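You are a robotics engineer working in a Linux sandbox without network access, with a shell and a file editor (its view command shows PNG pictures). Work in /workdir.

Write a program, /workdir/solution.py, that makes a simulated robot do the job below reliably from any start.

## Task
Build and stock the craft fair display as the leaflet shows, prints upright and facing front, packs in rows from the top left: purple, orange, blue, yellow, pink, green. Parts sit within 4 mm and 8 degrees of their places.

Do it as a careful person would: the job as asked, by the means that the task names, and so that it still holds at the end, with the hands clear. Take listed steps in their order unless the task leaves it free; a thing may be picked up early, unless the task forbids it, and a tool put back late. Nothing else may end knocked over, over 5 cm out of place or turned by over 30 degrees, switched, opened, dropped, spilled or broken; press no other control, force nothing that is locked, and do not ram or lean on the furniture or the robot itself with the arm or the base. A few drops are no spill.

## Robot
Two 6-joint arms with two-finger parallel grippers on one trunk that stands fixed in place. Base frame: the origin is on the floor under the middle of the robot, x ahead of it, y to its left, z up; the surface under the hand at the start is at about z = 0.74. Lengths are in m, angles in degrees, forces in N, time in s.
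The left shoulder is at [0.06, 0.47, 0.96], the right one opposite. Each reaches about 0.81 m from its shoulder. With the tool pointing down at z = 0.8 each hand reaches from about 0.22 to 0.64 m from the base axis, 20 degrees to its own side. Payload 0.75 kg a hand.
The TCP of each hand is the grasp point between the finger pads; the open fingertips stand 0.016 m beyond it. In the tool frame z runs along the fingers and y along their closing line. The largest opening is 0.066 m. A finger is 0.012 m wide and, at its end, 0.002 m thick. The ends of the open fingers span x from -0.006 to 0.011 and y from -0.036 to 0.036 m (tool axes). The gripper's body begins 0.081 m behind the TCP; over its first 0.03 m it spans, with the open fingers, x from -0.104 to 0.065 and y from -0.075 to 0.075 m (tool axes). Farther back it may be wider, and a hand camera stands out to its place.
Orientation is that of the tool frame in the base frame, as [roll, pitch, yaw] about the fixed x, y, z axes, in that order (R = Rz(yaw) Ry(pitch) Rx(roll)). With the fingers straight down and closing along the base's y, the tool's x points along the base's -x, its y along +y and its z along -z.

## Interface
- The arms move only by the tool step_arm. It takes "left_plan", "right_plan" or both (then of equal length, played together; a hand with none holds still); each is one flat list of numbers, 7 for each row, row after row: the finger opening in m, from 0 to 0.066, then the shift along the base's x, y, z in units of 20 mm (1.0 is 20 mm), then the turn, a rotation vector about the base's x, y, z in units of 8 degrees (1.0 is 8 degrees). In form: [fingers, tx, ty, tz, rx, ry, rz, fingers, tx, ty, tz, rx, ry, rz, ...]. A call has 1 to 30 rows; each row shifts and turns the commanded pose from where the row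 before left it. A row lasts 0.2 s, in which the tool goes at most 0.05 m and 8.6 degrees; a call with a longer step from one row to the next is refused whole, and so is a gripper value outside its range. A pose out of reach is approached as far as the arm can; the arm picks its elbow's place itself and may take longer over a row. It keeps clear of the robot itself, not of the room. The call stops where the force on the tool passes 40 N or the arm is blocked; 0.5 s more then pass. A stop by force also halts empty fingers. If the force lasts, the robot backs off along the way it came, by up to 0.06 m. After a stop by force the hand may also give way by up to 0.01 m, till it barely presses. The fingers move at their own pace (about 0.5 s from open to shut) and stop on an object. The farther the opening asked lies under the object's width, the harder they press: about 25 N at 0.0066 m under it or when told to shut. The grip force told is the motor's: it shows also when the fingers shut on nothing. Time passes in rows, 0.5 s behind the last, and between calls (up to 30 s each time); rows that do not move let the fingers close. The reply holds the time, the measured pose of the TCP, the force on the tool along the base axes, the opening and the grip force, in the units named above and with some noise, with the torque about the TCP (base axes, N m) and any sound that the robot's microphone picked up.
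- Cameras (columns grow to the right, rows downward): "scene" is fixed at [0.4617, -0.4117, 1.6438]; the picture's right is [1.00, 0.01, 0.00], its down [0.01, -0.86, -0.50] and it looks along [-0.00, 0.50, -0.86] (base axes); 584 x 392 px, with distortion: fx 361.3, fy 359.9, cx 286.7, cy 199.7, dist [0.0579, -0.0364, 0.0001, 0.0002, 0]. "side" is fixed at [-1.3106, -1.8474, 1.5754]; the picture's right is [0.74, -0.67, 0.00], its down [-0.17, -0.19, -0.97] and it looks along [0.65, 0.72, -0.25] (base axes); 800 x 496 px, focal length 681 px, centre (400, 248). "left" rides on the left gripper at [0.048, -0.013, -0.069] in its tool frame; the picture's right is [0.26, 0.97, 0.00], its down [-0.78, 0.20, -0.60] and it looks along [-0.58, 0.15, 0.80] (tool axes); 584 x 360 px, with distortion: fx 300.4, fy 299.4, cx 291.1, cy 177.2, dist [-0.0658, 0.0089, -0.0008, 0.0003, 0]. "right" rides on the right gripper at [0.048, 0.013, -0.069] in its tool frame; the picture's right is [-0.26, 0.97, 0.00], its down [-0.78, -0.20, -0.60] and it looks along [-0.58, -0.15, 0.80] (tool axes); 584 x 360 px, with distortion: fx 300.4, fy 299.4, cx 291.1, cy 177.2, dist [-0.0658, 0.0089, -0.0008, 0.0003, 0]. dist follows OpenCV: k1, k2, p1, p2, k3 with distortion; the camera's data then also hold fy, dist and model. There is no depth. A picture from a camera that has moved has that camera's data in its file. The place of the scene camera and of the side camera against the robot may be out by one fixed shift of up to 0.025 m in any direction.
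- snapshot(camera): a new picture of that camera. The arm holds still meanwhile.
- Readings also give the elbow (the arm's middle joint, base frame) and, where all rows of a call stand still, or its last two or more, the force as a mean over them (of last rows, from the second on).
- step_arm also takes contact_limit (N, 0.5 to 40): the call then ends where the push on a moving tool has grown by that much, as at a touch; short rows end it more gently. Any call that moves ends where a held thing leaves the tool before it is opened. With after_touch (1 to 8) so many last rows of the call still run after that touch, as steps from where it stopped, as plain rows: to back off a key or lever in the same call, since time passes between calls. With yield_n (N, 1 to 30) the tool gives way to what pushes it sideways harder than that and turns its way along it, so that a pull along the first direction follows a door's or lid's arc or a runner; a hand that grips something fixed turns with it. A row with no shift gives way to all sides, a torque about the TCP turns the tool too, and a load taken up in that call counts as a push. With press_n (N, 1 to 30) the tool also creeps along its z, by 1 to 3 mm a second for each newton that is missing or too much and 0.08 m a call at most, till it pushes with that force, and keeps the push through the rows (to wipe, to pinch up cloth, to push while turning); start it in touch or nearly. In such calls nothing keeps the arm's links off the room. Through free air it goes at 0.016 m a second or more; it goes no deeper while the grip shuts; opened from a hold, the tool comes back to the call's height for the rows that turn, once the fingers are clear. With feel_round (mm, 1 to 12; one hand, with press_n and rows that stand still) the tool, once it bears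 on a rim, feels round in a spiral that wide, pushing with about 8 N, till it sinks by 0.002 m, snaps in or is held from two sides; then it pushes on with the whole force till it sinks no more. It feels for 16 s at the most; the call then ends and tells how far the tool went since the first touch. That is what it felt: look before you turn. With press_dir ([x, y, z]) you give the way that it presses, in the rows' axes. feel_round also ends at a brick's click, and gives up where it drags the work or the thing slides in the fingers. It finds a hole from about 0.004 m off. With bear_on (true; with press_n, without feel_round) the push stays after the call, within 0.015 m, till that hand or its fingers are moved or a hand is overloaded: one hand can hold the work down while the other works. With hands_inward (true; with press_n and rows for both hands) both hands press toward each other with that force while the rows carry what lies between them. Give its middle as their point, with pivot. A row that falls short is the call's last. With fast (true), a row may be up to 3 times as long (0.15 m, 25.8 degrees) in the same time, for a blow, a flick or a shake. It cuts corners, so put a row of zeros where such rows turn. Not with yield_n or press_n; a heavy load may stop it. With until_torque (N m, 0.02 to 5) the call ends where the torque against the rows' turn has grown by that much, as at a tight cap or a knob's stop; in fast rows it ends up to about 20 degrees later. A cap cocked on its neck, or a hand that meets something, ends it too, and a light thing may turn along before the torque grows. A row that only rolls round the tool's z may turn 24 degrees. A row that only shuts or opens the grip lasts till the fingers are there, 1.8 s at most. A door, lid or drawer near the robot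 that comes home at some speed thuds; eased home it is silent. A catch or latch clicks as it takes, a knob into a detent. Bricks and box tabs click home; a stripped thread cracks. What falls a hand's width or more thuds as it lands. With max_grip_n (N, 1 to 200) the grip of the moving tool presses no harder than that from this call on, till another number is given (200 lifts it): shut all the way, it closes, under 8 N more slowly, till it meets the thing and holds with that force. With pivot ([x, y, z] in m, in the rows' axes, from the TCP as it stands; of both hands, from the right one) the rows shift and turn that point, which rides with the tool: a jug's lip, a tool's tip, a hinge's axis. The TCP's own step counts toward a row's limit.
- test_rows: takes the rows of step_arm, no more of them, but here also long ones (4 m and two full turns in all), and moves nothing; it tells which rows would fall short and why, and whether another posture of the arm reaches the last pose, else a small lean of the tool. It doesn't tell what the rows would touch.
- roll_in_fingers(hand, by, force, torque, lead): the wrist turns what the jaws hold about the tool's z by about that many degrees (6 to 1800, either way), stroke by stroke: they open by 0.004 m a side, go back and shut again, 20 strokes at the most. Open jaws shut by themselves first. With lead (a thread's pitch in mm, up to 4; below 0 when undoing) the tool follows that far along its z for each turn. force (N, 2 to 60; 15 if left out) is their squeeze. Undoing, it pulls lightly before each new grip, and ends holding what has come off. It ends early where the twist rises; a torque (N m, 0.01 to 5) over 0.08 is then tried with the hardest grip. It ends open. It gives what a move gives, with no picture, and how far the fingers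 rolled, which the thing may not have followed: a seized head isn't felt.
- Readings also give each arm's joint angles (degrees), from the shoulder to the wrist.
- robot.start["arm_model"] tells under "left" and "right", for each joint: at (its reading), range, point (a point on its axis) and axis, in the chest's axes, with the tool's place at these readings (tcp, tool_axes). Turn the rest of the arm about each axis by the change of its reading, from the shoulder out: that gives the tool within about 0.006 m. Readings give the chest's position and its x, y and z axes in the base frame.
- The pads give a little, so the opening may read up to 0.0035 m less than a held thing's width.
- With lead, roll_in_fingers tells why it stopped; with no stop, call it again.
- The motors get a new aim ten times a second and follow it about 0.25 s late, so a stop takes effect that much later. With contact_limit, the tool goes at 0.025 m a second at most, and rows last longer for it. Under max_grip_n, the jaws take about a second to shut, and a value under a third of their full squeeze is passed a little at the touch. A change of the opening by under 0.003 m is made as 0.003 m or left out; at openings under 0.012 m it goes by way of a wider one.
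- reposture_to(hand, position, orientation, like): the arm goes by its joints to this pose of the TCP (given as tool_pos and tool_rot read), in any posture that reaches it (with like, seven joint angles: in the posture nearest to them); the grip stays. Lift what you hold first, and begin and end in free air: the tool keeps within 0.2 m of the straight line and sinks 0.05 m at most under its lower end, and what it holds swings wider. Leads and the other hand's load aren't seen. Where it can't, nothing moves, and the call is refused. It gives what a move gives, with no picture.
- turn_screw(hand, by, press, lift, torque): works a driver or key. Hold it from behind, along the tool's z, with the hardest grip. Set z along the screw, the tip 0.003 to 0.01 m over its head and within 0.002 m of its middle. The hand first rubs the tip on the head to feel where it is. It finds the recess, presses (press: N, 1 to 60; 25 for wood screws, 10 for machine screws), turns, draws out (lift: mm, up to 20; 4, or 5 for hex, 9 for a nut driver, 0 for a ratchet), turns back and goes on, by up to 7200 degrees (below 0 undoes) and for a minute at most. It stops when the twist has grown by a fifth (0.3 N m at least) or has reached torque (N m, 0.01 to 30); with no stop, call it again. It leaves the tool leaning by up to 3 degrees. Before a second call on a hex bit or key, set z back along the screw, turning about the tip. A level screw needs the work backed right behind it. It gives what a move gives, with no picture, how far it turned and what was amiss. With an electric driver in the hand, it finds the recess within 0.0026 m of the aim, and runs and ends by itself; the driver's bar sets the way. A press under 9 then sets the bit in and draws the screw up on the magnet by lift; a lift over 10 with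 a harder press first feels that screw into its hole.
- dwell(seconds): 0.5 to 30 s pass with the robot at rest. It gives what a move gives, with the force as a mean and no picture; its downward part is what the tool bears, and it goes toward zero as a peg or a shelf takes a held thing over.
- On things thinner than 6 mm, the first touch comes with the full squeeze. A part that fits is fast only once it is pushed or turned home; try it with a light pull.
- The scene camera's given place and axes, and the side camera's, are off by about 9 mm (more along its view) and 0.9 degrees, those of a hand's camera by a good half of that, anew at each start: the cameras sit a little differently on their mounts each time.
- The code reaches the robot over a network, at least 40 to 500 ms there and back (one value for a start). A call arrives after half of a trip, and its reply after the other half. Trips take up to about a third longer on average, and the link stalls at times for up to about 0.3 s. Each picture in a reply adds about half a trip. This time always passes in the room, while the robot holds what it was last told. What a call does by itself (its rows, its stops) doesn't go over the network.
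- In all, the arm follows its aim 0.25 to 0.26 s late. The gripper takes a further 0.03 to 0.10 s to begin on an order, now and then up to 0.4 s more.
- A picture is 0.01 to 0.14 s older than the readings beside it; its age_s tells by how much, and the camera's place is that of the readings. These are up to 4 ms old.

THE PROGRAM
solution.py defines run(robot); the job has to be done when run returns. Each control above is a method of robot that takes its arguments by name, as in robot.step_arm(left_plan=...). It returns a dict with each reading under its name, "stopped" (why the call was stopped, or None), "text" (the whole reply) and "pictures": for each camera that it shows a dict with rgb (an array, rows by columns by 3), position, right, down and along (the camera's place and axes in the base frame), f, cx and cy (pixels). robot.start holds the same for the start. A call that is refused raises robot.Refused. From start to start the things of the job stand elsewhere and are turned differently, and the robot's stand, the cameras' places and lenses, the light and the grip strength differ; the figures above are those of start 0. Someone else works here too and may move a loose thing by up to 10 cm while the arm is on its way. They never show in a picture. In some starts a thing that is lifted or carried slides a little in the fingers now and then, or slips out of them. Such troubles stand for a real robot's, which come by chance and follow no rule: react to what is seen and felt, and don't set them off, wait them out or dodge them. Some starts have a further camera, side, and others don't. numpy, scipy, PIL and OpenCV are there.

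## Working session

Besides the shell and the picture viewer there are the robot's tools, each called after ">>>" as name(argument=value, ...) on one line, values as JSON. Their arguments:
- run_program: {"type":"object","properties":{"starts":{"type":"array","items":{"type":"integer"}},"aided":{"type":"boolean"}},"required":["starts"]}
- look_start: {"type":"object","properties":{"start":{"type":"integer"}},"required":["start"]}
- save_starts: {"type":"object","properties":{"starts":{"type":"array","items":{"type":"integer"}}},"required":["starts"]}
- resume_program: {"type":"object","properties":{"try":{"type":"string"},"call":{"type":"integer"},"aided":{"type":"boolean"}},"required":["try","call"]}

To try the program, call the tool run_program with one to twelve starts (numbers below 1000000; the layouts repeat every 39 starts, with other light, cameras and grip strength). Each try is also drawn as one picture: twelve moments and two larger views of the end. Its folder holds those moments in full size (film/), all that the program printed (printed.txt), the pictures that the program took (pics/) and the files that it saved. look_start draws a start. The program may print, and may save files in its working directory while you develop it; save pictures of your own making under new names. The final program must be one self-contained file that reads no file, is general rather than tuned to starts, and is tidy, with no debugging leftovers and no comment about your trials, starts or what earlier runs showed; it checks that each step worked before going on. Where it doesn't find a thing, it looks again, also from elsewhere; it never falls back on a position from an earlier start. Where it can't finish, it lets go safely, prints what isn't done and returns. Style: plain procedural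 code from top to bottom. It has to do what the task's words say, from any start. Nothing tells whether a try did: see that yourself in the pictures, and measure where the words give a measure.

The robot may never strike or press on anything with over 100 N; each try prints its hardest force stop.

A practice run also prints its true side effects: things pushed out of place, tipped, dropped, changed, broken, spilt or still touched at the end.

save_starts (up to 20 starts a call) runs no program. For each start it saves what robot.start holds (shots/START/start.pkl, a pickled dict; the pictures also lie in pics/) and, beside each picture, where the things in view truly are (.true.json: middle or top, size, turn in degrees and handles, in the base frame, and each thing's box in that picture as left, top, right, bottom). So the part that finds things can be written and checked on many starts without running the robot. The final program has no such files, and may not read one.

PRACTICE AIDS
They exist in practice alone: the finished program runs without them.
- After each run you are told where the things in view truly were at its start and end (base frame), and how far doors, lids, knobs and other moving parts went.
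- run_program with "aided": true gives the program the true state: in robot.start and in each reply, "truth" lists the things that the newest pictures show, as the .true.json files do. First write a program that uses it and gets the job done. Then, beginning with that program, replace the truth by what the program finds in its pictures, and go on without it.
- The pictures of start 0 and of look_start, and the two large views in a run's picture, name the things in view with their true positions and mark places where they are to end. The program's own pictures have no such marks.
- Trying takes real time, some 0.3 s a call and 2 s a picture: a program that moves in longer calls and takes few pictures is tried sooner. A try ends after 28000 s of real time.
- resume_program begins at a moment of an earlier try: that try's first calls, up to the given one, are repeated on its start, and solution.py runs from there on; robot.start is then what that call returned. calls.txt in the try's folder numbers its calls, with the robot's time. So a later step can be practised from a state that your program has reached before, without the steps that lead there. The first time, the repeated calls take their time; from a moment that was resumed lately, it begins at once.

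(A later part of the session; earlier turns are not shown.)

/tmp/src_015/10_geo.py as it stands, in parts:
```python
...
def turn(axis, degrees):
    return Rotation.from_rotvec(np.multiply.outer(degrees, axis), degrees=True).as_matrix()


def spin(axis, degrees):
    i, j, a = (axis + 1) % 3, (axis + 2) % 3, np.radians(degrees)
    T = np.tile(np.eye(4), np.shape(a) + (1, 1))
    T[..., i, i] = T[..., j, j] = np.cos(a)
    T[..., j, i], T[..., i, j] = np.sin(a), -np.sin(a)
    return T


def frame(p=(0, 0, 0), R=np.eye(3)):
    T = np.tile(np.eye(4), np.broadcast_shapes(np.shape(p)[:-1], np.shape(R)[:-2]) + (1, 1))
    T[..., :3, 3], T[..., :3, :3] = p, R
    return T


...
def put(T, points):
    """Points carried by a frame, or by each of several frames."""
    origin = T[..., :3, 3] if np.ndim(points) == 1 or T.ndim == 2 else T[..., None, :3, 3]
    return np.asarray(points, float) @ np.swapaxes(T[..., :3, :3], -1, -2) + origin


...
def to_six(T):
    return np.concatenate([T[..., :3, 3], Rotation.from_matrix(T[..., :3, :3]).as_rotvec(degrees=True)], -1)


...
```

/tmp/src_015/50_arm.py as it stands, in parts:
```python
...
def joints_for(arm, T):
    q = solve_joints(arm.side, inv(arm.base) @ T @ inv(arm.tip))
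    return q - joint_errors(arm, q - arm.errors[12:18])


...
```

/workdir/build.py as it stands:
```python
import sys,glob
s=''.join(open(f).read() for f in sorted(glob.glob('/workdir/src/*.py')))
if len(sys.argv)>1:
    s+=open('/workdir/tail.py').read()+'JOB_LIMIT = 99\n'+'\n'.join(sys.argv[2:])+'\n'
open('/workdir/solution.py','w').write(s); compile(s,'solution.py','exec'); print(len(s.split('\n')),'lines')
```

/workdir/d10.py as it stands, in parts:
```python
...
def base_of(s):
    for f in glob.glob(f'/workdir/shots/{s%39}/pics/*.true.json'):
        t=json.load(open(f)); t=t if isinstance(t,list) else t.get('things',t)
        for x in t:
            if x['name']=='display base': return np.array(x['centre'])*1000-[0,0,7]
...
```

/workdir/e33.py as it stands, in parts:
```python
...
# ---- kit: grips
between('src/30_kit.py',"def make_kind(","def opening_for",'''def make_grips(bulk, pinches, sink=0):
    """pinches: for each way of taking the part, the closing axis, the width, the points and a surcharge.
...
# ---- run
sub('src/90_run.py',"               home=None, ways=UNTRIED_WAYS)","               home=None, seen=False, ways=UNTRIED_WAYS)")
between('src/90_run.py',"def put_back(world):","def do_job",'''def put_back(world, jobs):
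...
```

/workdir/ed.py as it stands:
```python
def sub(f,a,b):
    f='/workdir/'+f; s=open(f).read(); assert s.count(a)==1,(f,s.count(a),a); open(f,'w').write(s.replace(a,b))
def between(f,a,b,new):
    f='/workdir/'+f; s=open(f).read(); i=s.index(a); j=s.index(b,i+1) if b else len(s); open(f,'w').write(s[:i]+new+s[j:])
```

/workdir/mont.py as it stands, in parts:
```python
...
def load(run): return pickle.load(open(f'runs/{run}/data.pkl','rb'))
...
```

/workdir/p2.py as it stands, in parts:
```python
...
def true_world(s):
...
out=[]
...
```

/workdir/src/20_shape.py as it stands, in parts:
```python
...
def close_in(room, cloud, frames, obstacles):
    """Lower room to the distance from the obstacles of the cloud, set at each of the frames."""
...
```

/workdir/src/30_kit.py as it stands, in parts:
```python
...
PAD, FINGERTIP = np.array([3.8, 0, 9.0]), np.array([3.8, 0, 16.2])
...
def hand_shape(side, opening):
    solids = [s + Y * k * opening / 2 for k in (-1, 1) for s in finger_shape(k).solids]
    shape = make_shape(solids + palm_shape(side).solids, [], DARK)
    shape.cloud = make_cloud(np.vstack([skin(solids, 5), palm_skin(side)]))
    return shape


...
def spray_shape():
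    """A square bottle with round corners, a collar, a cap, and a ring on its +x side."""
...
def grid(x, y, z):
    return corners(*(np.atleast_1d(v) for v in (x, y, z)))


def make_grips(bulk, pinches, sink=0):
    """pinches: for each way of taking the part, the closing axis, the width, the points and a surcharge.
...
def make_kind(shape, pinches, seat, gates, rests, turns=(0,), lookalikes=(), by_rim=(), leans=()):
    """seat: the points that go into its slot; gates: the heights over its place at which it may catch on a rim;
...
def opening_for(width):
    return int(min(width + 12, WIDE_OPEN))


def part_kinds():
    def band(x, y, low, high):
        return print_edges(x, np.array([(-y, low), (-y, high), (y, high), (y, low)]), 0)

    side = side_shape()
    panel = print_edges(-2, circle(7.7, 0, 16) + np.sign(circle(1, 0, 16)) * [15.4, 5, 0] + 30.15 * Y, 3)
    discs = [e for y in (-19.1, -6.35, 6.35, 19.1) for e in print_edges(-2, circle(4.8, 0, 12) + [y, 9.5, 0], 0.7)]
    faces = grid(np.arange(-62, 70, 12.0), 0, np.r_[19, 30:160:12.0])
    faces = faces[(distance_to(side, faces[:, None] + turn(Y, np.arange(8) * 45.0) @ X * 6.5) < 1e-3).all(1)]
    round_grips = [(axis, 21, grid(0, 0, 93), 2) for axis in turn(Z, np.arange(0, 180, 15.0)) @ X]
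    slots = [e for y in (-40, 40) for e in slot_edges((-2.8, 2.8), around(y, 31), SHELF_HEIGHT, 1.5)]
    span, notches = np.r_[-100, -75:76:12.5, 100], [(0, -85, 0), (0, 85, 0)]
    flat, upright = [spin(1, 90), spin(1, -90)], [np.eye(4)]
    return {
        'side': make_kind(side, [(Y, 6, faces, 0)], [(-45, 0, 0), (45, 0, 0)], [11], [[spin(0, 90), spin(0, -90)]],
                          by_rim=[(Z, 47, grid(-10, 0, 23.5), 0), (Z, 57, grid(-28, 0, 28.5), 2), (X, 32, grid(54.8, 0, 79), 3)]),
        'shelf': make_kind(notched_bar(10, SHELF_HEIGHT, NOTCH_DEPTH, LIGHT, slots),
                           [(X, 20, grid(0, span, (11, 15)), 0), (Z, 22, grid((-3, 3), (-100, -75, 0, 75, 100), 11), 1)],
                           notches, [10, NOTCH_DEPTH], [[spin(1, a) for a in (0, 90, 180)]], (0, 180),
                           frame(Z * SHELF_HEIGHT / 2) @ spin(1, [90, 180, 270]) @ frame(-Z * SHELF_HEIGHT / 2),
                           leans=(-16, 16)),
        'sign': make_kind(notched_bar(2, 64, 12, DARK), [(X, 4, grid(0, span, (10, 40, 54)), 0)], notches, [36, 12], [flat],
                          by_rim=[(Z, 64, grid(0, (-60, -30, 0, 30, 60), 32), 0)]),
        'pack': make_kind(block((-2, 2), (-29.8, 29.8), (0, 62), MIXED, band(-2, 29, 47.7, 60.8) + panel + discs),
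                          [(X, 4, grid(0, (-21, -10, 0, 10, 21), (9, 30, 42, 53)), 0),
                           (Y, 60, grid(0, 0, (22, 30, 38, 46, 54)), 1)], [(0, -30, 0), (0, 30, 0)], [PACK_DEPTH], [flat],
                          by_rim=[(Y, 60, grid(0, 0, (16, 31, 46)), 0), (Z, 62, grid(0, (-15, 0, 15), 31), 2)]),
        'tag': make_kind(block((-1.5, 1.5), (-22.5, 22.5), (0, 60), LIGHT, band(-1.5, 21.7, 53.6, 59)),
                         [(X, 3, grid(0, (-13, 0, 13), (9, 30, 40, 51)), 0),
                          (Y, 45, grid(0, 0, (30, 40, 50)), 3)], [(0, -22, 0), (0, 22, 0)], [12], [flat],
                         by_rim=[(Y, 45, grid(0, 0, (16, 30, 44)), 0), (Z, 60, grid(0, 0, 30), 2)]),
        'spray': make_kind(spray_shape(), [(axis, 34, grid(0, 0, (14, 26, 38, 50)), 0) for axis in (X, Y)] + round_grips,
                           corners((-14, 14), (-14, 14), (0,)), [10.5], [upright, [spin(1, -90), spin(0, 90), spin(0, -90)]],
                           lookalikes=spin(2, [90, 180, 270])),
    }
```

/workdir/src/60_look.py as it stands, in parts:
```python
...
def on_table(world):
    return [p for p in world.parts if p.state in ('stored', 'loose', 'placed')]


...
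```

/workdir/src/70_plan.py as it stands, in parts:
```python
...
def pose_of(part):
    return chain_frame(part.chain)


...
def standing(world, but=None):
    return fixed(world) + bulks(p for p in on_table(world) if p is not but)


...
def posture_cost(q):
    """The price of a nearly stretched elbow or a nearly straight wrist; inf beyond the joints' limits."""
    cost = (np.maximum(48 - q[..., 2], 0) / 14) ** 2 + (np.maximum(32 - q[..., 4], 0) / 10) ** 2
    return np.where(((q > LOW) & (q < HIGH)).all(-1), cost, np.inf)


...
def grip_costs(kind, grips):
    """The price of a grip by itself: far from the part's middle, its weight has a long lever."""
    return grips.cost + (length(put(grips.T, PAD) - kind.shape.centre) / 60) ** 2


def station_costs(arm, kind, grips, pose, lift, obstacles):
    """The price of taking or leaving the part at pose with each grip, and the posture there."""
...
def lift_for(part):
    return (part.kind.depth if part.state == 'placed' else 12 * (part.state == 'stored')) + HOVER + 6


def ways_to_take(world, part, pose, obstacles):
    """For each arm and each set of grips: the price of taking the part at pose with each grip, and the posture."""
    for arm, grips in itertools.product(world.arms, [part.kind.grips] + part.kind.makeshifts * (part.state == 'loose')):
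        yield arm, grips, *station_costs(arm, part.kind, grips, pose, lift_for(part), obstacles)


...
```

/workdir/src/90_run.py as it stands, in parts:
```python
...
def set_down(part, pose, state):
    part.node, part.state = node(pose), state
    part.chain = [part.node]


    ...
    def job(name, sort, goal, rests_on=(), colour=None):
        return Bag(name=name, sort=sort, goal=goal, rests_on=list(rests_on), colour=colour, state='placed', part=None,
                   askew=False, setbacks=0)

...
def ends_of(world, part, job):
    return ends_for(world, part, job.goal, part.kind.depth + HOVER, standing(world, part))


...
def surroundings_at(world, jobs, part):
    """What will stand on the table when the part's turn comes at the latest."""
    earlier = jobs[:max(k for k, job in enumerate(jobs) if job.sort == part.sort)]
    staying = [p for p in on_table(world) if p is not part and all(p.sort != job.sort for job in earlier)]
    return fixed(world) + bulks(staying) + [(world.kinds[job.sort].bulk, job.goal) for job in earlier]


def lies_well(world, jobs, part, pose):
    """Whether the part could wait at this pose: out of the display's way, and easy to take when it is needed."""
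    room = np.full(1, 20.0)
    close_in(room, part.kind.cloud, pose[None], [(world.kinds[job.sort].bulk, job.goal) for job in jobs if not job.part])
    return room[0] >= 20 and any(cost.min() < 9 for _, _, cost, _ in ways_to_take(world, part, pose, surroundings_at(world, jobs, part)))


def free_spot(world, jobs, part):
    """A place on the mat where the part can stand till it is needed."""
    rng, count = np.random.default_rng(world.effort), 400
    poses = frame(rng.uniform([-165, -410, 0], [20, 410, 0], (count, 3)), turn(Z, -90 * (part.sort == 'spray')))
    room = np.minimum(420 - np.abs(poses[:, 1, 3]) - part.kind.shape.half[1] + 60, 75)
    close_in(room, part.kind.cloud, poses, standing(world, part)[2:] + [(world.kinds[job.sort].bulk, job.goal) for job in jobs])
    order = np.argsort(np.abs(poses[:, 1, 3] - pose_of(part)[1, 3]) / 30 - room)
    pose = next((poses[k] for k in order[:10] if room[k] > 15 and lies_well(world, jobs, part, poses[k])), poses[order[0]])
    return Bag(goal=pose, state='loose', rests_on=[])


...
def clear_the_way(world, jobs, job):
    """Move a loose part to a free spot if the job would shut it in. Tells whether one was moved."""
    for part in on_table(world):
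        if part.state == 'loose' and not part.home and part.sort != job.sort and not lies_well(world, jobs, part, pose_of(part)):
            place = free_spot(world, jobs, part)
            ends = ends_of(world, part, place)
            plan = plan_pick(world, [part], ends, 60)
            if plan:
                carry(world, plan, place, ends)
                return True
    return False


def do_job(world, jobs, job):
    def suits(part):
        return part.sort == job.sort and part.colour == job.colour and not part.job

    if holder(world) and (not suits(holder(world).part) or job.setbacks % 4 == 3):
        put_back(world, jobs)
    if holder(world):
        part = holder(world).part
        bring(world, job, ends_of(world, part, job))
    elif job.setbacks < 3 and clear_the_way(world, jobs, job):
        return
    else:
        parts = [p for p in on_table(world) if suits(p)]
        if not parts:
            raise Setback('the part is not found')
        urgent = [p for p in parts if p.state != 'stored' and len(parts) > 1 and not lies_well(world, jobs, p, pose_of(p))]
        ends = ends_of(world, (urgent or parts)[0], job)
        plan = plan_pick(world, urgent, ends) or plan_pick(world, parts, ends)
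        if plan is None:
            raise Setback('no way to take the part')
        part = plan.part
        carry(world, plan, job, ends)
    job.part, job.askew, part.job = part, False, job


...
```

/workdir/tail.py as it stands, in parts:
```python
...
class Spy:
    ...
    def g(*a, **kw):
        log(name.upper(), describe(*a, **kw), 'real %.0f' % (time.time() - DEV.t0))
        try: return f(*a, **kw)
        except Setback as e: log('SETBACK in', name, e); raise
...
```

```bash
cd /workdir && export OMP_NUM_THREADS=1; cat > d23.py <<'EOF'
exec(open('p2.py').read())
w,jobs=true_world(21); p=next(p for p in w.parts if p.sort=='spray'); print(pose_of(p).round(2))
arm=w.arms[1]; g=p.kind.grips; T=pose_of(p)@g.T; q=joints_for(arm,T); pc=posture_cost(q)
c,_=station_costs(arm,p.kind,g,pose_of(p),lift_for(p),standing(w,p)); c0,_=station_costs(arm,p.kind,g,pose_of(p),lift_for(p),standing(w,p)[:3])
print(np.isfinite(pc).sum(),np.isfinite(c0).sum(),np.isfinite(c).sum())
names=[*w.fixtures,'wall','chest','basket','leaflet','stand']+[x.name for x in on_table(w) if x is not p]
for k in np.flatnonzero(np.isfinite(pc)&(T[:,2,2]<-.2)):
    rooms=[]
    for o in standing(w,p):
        r=np.full(1,30.0); close_in(r,hand_shape(arm.side,opening_for(g.width[k])).cloud,T[k:k+1],[o]); rooms.append(r[0])
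    if rooms[0]>0: print(put(g.T[k],PAD).round(),T[k,:3,2].round(2),T[k,:3,0].round(1),q[k].round(),c0[k].round(1),c[k].round(1),np.min(rooms).round(1),names[np.argmin(rooms)])
EOF
python d23.py | head -50
```

```text
[[  -0.    -0.     1.   144. ]
 [   0.    -1.    -0.  -241. ]
 [   1.     0.     0.     9.3]
 [   0.     0.     0.     1. ]]
3 1 0
[ 0.  0. 14.] [ 0.71 -0.   -0.71] [ 0.7 -0.   0.7] [  30.   66.   50.  -43.   31. -119.] 4.3 inf -2.0 side 1
[ 0.  0. 14.] [ 0.87 -0.   -0.5 ] [-0.5  0.  -0.9] [ 32.  65.  60. -90.  27. 107.] inf inf -3.0 holder 0
```

```bash
cd /workdir && export OMP_NUM_THREADS=1; python - <<'EOF'
import pickle
s=pickle.load(open('shots/0/start.pkl','rb')); print([(j['range']) for j in s['arm_model']['right']['joints']] if 'joints' in s['arm_model']['right'] else s['arm_model']['right'].keys())
EOF
cat > d23.py <<'EOF'
exec(open('p2.py').read())
w,jobs=true_world(21); p=next(p for p in w.parts if p.sort=='spray')
obs=surroundings_at(w,jobs,p)
arm=w.arms[1]
g=make_grips(p.kind.bulk,[(Y,34,grid((-6,0,6),0,(6,10,14,20,26,32)),0)])
for lean in (0,-12,-24,12,24):
  g.lean=frame(20*Z)@spin(0,lean)@frame(-20*Z)
  T=pose_of(p)@g.lean@g.T; q=joints_for(arm,T); pc=posture_cost(q)
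  c,_=station_costs(arm,p.kind,g,pose_of(p),lift_for(p),obs)
  print('lean',lean,np.isfinite(pc).sum(),np.isfinite(c).sum())
  for k in np.argsort(c)[:4]:
    if np.isfinite(c[k]): print('   ',put(g.T[k],PAD).round(),T[k,:3,2].round(2),T[k,:3,0].round(1),q[k].round(),c[k].round(1))
EOF
python d23.py
```

```text
dict_keys(['at', 'range', 'point', 'axis', 'slides', 'tcp', 'tool_axes'])
lean 0 36 8
    [ 6.  0. 14.] [ 0.71 -0.   -0.71] [-0.7  0.  -0.7] [ 30.  65.  48. -40.  33.  58.] 4.4
    [ 6.  0. 10.] [ 0.71 -0.   -0.71] [-0.7  0.  -0.7] [ 30.  64.  50. -42.  32.  59.] 4.7
    [6. 0. 6.] [ 0.71 -0.   -0.71] [-0.7  0.  -0.7] [ 30.  64.  52. -43.  31.  61.] 5.1
    [ 0.  0. 10.] [ 0.71 -0.   -0.71] [-0.7  0.  -0.7] [ 30.  65.  49. -42.  32.  60.] 7.8
lean -12 0 0
lean -24 0 0
lean 12 73 14
    [ 6.  0. 26.] [ 0.69  0.15 -0.71] [-0.7 -0.1 -0.7] [ 27.  65.  48. -25.  25.  33.] 4.6
    [ 6.  0. 20.] [ 0.69  0.15 -0.71] [-0.7 -0.1 -0.7] [ 27.  64.  51. -27.  23.  35.] 5.2
    [ 6.  0. 14.] [ 0.69  0.15 -0.71] [-0.7 -0.1 -0.7] [ 27.  62.  54. -29.  22.  38.] 5.9
    [ 6.  0. 10.] [ 0.69  0.15 -0.71] [-0.7 -0.1 -0.7] [ 27.  61.  56. -30.  21.  39.] 6.4
lean 24 15 7
    [ 6.  0. 26.] [ 0.65  0.29 -0.71] [-0.6 -0.3 -0.7] [24. 64. 50.  1. 21. -1.] 5.8
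    [ 6.  0. 20.] [ 0.65  0.29 -0.71] [-0.6 -0.3 -0.7] [24. 63. 53.  1. 19. -1.] 6.5
    [ 6.  0. 14.] [ 0.65  0.29 -0.71] [-0.6 -0.3 -0.7] [24. 61. 56.  1. 18. -1.] 7.4
    [ 6.  0. 10.] [ 0.65  0.29 -0.71] [-0.6 -0.3 -0.7] [24. 60. 58.  1. 17. -1.] 8.0
```

```bash
cd /workdir && export OMP_NUM_THREADS=1; python - <<'EOF'
import pickle
s=pickle.load(open('shots/0/start.pkl','rb')); print(s['arm_model']['right']['range'])
exec(open('ed.py').read())
sub('src/30_kit.py',"""        'spray': make_kind(spray_shape(), [(axis, 34, grid(0, 0, (14, 26, 38, 50)), 0) for axis in (X, Y)] + round_grips,""",
"""        'spray': make_kind(spray_shape(), square_grips + round_grips,""")
sub('src/30_kit.py',"    round_grips = ","""    square_grips = [(axis, 34, grid(0, 0, (14, 26, 38, 50)) + aside * np.cross(axis, Z) - abs(aside) * Z, abs(aside) / 4)
                    for axis in (X, Y) for aside in (-6, 0, 6)]
    round_grips = """)
sub('src/90_run.py',"    order = np.argsort(np.abs(poses[:, 1, 3] - pose_of(part)[1, 3]) / 30 - room)","    order = np.argsort(np.abs(poses[:, 1, 3] - pose_of(part)[1, 3]) / 30 + 30 * (np.abs(poses[:, 1, 3]) < 180) - room)")
EOF
python p2.py 'range(39)' | sed 's/pack:[0-9]\{1,2\}r[H ] \?//g'
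```

```text
[[-175.0, 175.0], [-104.0, 70.0], [0.0, 0.0], [2.0, 178.0], [-175.0, 175.0], [-105.0, 126.0], [-175.0, 175.0]]
side 922 [60]; shelf 1232 [1232, 1232]; sign 1100 [100]; pack 1184 [120]; tag 720 [80]; spray 1198 []; 
0 5s PARK[ 15. 326.]shel:27l side:14rH side:5r shel:5l shel:5l shel:6l sign:3l spra:6l tag:3l
1 4s side:16rH side:4r shel:5l shel:6l shel:7l sign:4l spra:4r tag:3l
2 5s side:14rH side:4r shel:5l shel:7l shel:7l sign:4l spra:6r tag:3l
3 4s side:14rH side:4r shel:5l shel:6l shel:8l sign:4l spra:3r tag:3l
4 5s PARK[ 15. 326.]shel:20lL side:16rH side:4r shel:5l shel:6l shel:26lH sign:4l spra:4r tag:3l
5 5s side:14rH side:4r shel:5l shel:7l shel:10l sign:4l spra:4r tag:3l
6 6s PARK[-165.  320.]shel:38lH side:5l side:8r shel:5l shel:6l shel:6l sign:3l spra:13r tag:2l
7 5s PARK[-78. 324.]shel:32l side:14rH side:5r shel:5l shel:6l shel:7l sign:3l spra:4r tag:3l
8 5s side:14rH side:4r shel:5l shel:6l shel:8l sign:4l spra:3r tag:3l
9 3s side:14rH side:4r shel:5l shel:6l FAIL top shelf no way to take the part
10 5s side:14rH side:5r shel:5l shel:5l shel:7l sign:3l spra:4r tag:3l
11 4s side:16rH side:3r shel:5l shel:7l shel:25l sign:4l spra:3r tag:3l
12 5s PARK[ 15. 326.]shel:20lL side:14rH side:4r shel:5l shel:6l shel:8l sign:4l spra:3r tag:3l
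13 4s side:14rH side:4r shel:5l shel:8l shel:7l sign:4l spra:3r tag:3l
14 5s side:14rH side:4r shel:5l shel:6l shel:8l sign:4l spra:4r tag:3l
15 4s side:16rH side:4r shel:5l shel:7l shel:29l sign:26lH spra:3r tag:3l
16 5s side:14rH side:4r shel:5l shel:7l shel:8l sign:4l spra:5r tag:3l
17 4s side:16rH side:4r shel:6l shel:8l shel:38l sign:26lH spra:7r tag:3l
18 5s side:14rH side:4r shel:5l shel:6l shel:7l sign:4l spra:3r tag:3l
19 5s side:14rH side:6r shel:5l shel:6l shel:6l sign:3l spra:3r tag:3l
20 5s side:14rH side:4r shel:5l shel:6l shel:7l sign:4l spra:7r tag:3l
21 4s side:16rH side:4r shel:5l shel:7l shel:29l sign:26lH spra:19rH tag:3l
22 5s side:14rH side:4r shel:5l shel:6l shel:7l sign:4l spra:3r tag:3l
23 5s side:14rH side:4r shel:5l shel:7l shel:18lL sign:4l spra:4r tag:3l
24 4s side:16rH side:3r shel:5l shel:7l shel:26lH sign:4l spra:4r tag:3l
25 5s side:13rH side:3r shel:5l shel:6l shel:6l sign:3l spra:3r tag:2l
26 5s side:16rH side:4r shel:6l shel:25l shel:29l sign:26lH spra:4r tag:3l
27 5s side:14rH side:4r shel:5l shel:7l shel:14lL sign:4l spra:3r tag:3l
28 5s side:14rH side:4r shel:5l shel:6l shel:6l sign:3l spra:3r tag:2l
29 4s side:16rH side:6r shel:5l shel:6l shel:12l sign:3l spra:4r tag:3l
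30 4s side:14rH side:4r shel:5l shel:6l shel:9l sign:4l spra:4r tag:3l
31 4s side:16rH side:3r shel:5l shel:6l shel:7l sign:4l spra:4r tag:3l
32 5s side:16rH side:4r shel:5l shel:7l shel:29l sign:26lH spra:8r tag:3l
33 5s PARK[-156. -192.]spra:13lH side:16rH side:4r shel:5l shel:6l shel:7l sign:3l spra:3r tag:2l
34 4s side:16rH side:3r shel:5l shel:7l shel:29l sign:26lH spra:3r tag:3l
35 5s side:14rH side:4r shel:5l shel:6l shel:7l sign:4l spra:5r tag:3l
36 4s side:14rH side:4r shel:5l shel:6l shel:7l sign:4l spra:4r tag:3l
37 4s side:14rH side:4r shel:5l shel:6l shel:7l sign:4l spra:5r tag:3l
38 4s side:16rH side:4r shel:5l shel:9l shel:13lL sign:4l spra:3r tag:3l
```

```bash
cd /workdir && export OMP_NUM_THREADS=1; cat > e34.py <<'EOF'
exec(open('ed.py').read())
between('src/90_run.py',"def lies_well(","def free_spot",'''def ease(world, part, pose, obstacles):
    """The price of the easiest grip on the part."""
    return min(100, *((cost + grip_costs(part.kind, grips)).min() for _, grips, cost, _ in ways_to_take(world, part, pose, obstacles)))


def in_the_way(world, jobs, part):
    """Whether the part lies where the display is to stand, or would be shut in by it."""
    pose, room = pose_of(part), np.full(1, 20.0)
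    close_in(room, part.kind.cloud, pose[None], [(world.kinds[job.sort].bulk, job.goal) for job in jobs if not job.part])
    return room[0] < 20 or ease(world, part, pose, surroundings_at(world, jobs, part)) > ease(world, part, pose, standing(world, part)) + 12


''')
sub('src/90_run.py',"    pose = next((poses[k] for k in order[:10] if room[k] > 15 and lies_well(world, jobs, part, poses[k])), poses[order[0]])\n",
"    later = surroundings_at(world, jobs, part)\n    pose = next((poses[k] for k in order[:10] if room[k] > 15 and ease(world, part, poses[k], later) < 8), poses[order[0]])\n")
sub('src/90_run.py',"part.sort != job.sort and not lies_well(world, jobs, part, pose_of(part)):","part.sort != job.sort and in_the_way(world, jobs, part):")
sub('src/90_run.py',"len(parts) > 1 and not lies_well(world, jobs, p, pose_of(p))]","len(parts) > 1 and in_the_way(world, jobs, p)]")
EOF
python e34.py; cat > d24.py <<'EOF'
exec(open('p2.py').read())
w,jobs=true_world(9)
for _ in range(4): do_job(w,jobs,next(j for j in jobs if not j.part))
p=[p for p in w.parts if p.sort=='shelf' and not p.job][0]; print(pose_of(p).round(2))
for arm,g,c,q in ways_to_take(w,p,pose_of(p),standing(w,p)):
    print(arm.name,to_six(g.lean)[4].round(),np.isfinite(c).sum())
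    T=pose_of(p)@g.lean@g.T
    for k in np.argsort(c)[:3]:
        if np.isfinite(c[k]): print('   ',g.width[k],put(g.T[k],PAD).round(),T[k,:3,2].round(2),T[k,:3,0].round(1),q[k].round(),c[k].round(1))
ends=ends_of(w,p,jobs[4]); print({k:(np.isfinite(v.cost).sum(),v.cost.min()) for k,v in ends.items()})
EOF
python d24.py; grep -v "play n" runs/016_start9/log.txt | sed -n '/DO_JOB top shelf/,/DO_JOB sign/p' | cut -c1-170 | grep -v "look#"
```

```text
[[  0.   0.   1. 142.]
 [  0.   1.   0. 269.]
 [ -1.   0.   0.   2.]
 [  0.   0.   0.   1.]]
left 0.0 0
left -16.0 0
left 16.0 0
right 0.0 0
right -16.0 0
right 16.0 0
{'left': (np.int64(106), np.float64(2.5818787450393397)), 'right': (np.int64(34), np.float64(23.223210674023093))}
 166.4 DO_JOB top shelf real 399
 166.4 PICK_UP shelf 3 left cost 33.4 w22 p[-3  0 11] a[ 0.97 -0.26  0.  ] c[0.26 0.97 0.  ] real 399
 176.4        shelf 3 loose 0.94/109 at [142.7 268.5   0.8  -0.   85.5  -0.2] moved [ 1.2 -0.6  0.3 -0.4 -3.4  0.2] [  0. -15. -17. -44.]
 186.0 HAND_OVER w20 p[  0 -25  11] a[0.   0.71 0.71] c[ 0.   -0.71  0.71] at [-118.  -86.  264.  -42.  131.  -36.] real 427
 196.6        shelf 3 held 0.93/176 at [-113.5  -84.5  262.6  -42.2  132.6  -37. ] moved [-1.1 -0.2  0.1  0.3  2.4  0.3] slip [ 0.2  0.2 -0.3  2.3  0.4 -0.4] [  0. -50. -
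 205.8 HAND_OVER w20 p[ 0 12 15] a[ 0.   -0.26 -0.97] c[ 0.   -0.97  0.26] at [-143.  -24.  221.  -34.   53.   -1.] real 466
 205.8   SHORT right 1.2
 223.2        shelf 3 held 0.96/253 at [-143.1  -26.   216.4  -35.5   53.2   -2.1] moved [ 0.2 -0.2  0.2 -0.2 -0.  -0.6] slip [ 0.3 -0.1  0.3 -0.2 -0.1 -0.5] [  0. -75. -
 232.4 PUT_IN left w20 p[ 0 12 15] a[ 0.   -0.26 -0.97] c[ 0.   -0.97  0.26] real 519
 238.2        shelf 3 held 0.82/310 at [  4.   -1.2 122.3  -0.4  -0.5   0.7] moved [ 0.2  0.5  0.1 -0.  -0.4  0.1] slip [-1.1  0.1  0.   0.5 -0.2 -0.1] [   0.  -93.  -93.
 238.2        side 1 placed 0.87/47 at [ 0.3 84.5  3.   0.1  0.  -0.1] moved [ 0.   0.   0.1  0.1 -0.   0. ]
 238.2        side 2 placed 0.94/86 at [  0.5 -85.6   2.8   0.2   0.    0. ] moved [ 0.1 -0.2 -0.2 -0.3  0.   0.1]
 246.6        shelf 3 held 0.98/294 at [29.  -1.7 70.1 -0.4 -0.4  0. ] moved [-0.3 -0.2  0.5 -0.  -0.1  0. ] slip [-1.   0.  -0.3  0.5 -0.2 -0.1] [   0. -105. -105. -112.
 246.6        side 1 placed 0.64/28 at [ 0.1 84.4  2.8  0.   0.1 -0. ] moved [-0.2 -0.  -0.2 -0.1  0.1  0.1]
 246.6        side 2 placed 0.93/88 at [  0.5 -85.8   2.8   0.    0.1   0. ] moved [-0.1 -0.2 -0.1 -0.2  0.1 -0. ]
 251.5        shelf 3 placed 0.94/317 at [29.1 -1.  69.8  0.4 -0.2 -0. ] moved [ 0.1  0.7 -0.3  0.8  0.2 -0.1] [   0. -113. -114. -118.]
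 251.5        side 1 placed 0.78/86 at [ 0.5 84.1  3.1 -0.2 -0.2 -0.8] moved [ 0.4 -0.3  0.3 -0.2 -0.3 -0.8]
 251.5        side 2 placed 0.94/87 at [  0.5 -85.7   2.6  -0.2   0.2  -0. ] moved [ 0.   0.1 -0.1 -0.2  0.1 -0. ]
 251.5 DO_JOB sign real 559
```

```bash
cd /workdir && export OMP_NUM_THREADS=1; cat > e35.py <<'EOF'
exec(open('ed.py').read())
sub('src/30_kit.py',"""                           [(X, 20, grid(0, span, (11, 15)), 0), (Z, 22, grid((-3, 3), (-100, -75, 0, 75, 100), 11), 1)],""",
"""                           [(X, 20, grid(0, span, (11, 15)), 0), (X, 20, grid(0, span[::2], (4, 19)), 3),
                            (Z, 22, grid((-3, 3), unslotted, 11), 1), (Z, 22, grid((-7, 7), unslotted, 11), 3)],""")
sub('src/30_kit.py',"    span, notches = np.r_[-100, -75:76:12.5, 100], [(0, -85, 0), (0, 85, 0)]","    span, unslotted, notches = np.r_[-100, -75:76:12.5, 100], (-100, -75, 0, 75, 100), [(0, -85, 0), (0, 85, 0)]")
EOF
python e35.py; cat > p3.py <<'EOF'
exec(open('p2.py').read())
rng=np.random.default_rng(int(sys.argv[1])); bad=0
for n in range(int(sys.argv[2])):
    s=rng.choice([1,1,1,1,15,28,10,25]); w,jobs=true_world(s); out=[]; desc=[]
    for p in [p for p in w.parts if p.sort in ('shelf','spray')]:
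        if p.sort=='shelf' and rng.random()<.3: continue
        while True:
            if p.sort=='shelf': x,y,yaw=rng.uniform(-185,140),rng.uniform(80,410),rng.normal()*18
            else: x,y,yaw=rng.uniform(-185,125),rng.uniform(-410,80),rng.uniform(0,360)
            T=frame((x,y,0),turn(Z,yaw))
            if p.sort=='shelf' and x>129: T=frame((x+3,y,10),turn(Z,yaw))@spin(1,15)@frame(-11*Z)
            r=np.full(1,9.0); close_in(r,p.kind.cloud,T[None],standing(w,p)[2:])
            if r[0]>5 and x+base_of(s)[0]<670: break
        set_down(p,T,'loose'); desc.append('%s(%d,%d|%d)'%(p.sort[:2],x,y,yaw))
    for _ in range(20):
        job=next((j for j in jobs if not j.part),None)
        if job is None: break
        if job.sort in ('pack','tag'):
            p=next(p for p in w.parts if p.sort==job.sort and p.colour==job.colour); set_down(p,job.goal,'placed'); job.part,p.job=p,job; continue
        try: do_job(w,jobs,job)
        except Setback as e: out.append('FAIL %s %s'%(job.name,e)); bad+=1; break
    if any('FAIL' in o or 'PARK' in o for o in out): print(base_of(s)[:2],*desc,' '.join(o for o in out if 'side' not in o or 'FAIL' in o),flush=True)
print('bad',bad)
EOF
python p2.py '[9,0,4,6,33]' | sed 's/pack:[0-9]\{1,2\}r[H ] \?//g'; (python p3.py 1 50 > /tmp/a1 &  python p3.py 2 50 > /tmp/a2; wait); cat /tmp/a1 /tmp/a2
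```

```text
side 922 [60]; shelf 2048 [2048, 2048]; sign 1100 [100]; pack 1184 [120]; tag 720 [80]; spray 1198 []; 
9 9s side:14rH side:4r shel:5l shel:6l shel:55lHL sign:4l spra:3r tag:3l
0 9s side:14rH side:5r shel:5l shel:6l shel:35lH sign:3l spra:6l tag:3l
4 9s side:16rH side:4r shel:5l shel:14lL shel:26lH sign:4l spra:4r tag:3l
6 9s side:5l side:8r shel:5l shel:6l shel:35lH sign:3l spra:13r tag:2l
33 12s PARK[-156. -192.]spra:13lH side:16rH side:4r shel:5l shel:6l shel:7l sign:3l spra:3r tag:2l
[495.  56.] sp(110,-19|241) PARK[-156. -192.]spra:8l shel:5l shel:6l shel:7l sign:4l spra:3r
[495.  56.] sh(-100,167|3) sh(32,308|7) sp(-177,-377|347) PARK[-165.  320.]shel:8l shel:5l shel:6l shel:7l sign:4l spra:3r
[495.  56.] sh(-159,169|-18) sh(135,213|-13) sh(-94,314|13) sp(-119,75|261) shel:5l shel:7l FAIL top shelf no way to take the part
[495.  56.] sh(137,94|-10) sh(-161,104|17) sp(-120,-197|313) shel:5l shel:9l FAIL top shelf no way to take the part
[495.  56.] sh(-107,344|2) sh(117,341|3) sh(130,82|-12) sp(30,-346|242) shel:5l shel:46l FAIL top shelf no way to take the part
[445. 106.] sh(134,251|-10) sh(-71,347|2) sp(110,-88|131) PARK[-156. -192.]spra:7r shel:11l shel:5l shel:11lL sign:3l spra:3r
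[445.  56.] sh(129,312|4) sh(-56,377|3) sh(28,382|-11) sp(110,-5|162) PARK[-153.  280.]spra:4l shel:5l shel:6l shel:18lL sign:3l spra:6l
[545.  56.] sh(-169,156|-21) sh(38,349|3) sp(101,-13|155) PARK[-116.  362.]spra:4l shel:6l shel:9l shel:39l sign:26lH spra:7l
[445.  56.] sh(-184,150|10) sh(130,157|1) sp(-108,-90|202) PARK[-39. 281.]spra:3l shel:5l shel:6l shel:8l sign:3l spra:6l
[495.  56.] sh(-145,346|-10) sh(125,289|-1) sh(-31,351|-24) sp(-161,-43|233) PARK[-162. -275.]shel:53lHL shel:5l shel:6l shel:17rH sign:4l spra:3r
[545.  56.] sh(-176,401|-2) sp(122,-59|295) shel:6l shel:8l shel:29l sign:26lH FAIL tester spray no way to take the part
[495.  56.] sh(-61,355|6) sh(-169,278|18) sp(-108,-102|329) PARK[-156. -192.]spra:3r shel:5l shel:6l shel:7l sign:4l spra:3r
[545.  56.] sh(-166,349|18) sp(-109,-69|26) PARK[-156. -192.]spra:4r shel:5l shel:7l shel:29l sign:26lH spra:3r
bad 4
[495.  56.] sh(-111,307|6) sp(102,-25|4) PARK[-156. -192.]spra:7r shel:5l shel:6l shel:7l sign:4l spra:3r
[495.  56.] sp(98,40|173) PARK[-156. -192.]spra:13lH shel:5l shel:6l shel:7l sign:4l spra:3r
[495.  56.] sh(139,181|9) sh(-176,96|6) sh(-42,286|0) sp(-100,-177|78) PARK[-78. 324.]shel:5l shel:5l shel:7l shel:14lL sign:4l spra:4r
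[495.  56.] sh(-163,401|-12) sh(-137,308|-32) sh(104,116|-6) sp(-127,-190|307) PARK[ 15. 326.]shel:10l shel:5l shel:6l shel:7l sign:4l spra:3r
[495.  56.] sh(-169,370|7) sh(135,179|-18) sh(-179,92|28) sp(-142,-132|56) shel:6l shel:7l FAIL top shelf no way to take the part
[445. 106.] sh(-155,326|-28) sh(-58,286|-3) sh(-162,180|-38) sp(-128,-49|272) PARK[ 15. 326.]shel:5l shel:5l shel:6l shel:6l sign:3l spra:3r
[495.  56.] sh(-92,302|-3) sh(-144,317|-2) sp(104,65|184) PARK[-156. -192.]spra:13lH shel:5l shel:6l shel:7l sign:4l spra:3r
[545.  56.] sh(-169,103|-9) sp(121,52|186) PARK[-156. -192.]spra:15lH shel:5l shel:8l shel:30l sign:26lH spra:3r
bad 1
```

```bash
cd /workdir && python build.py dev && python -c "
exec(open('solution.py').read())
print('ok')"
```

```text
2351 lines
ok
```

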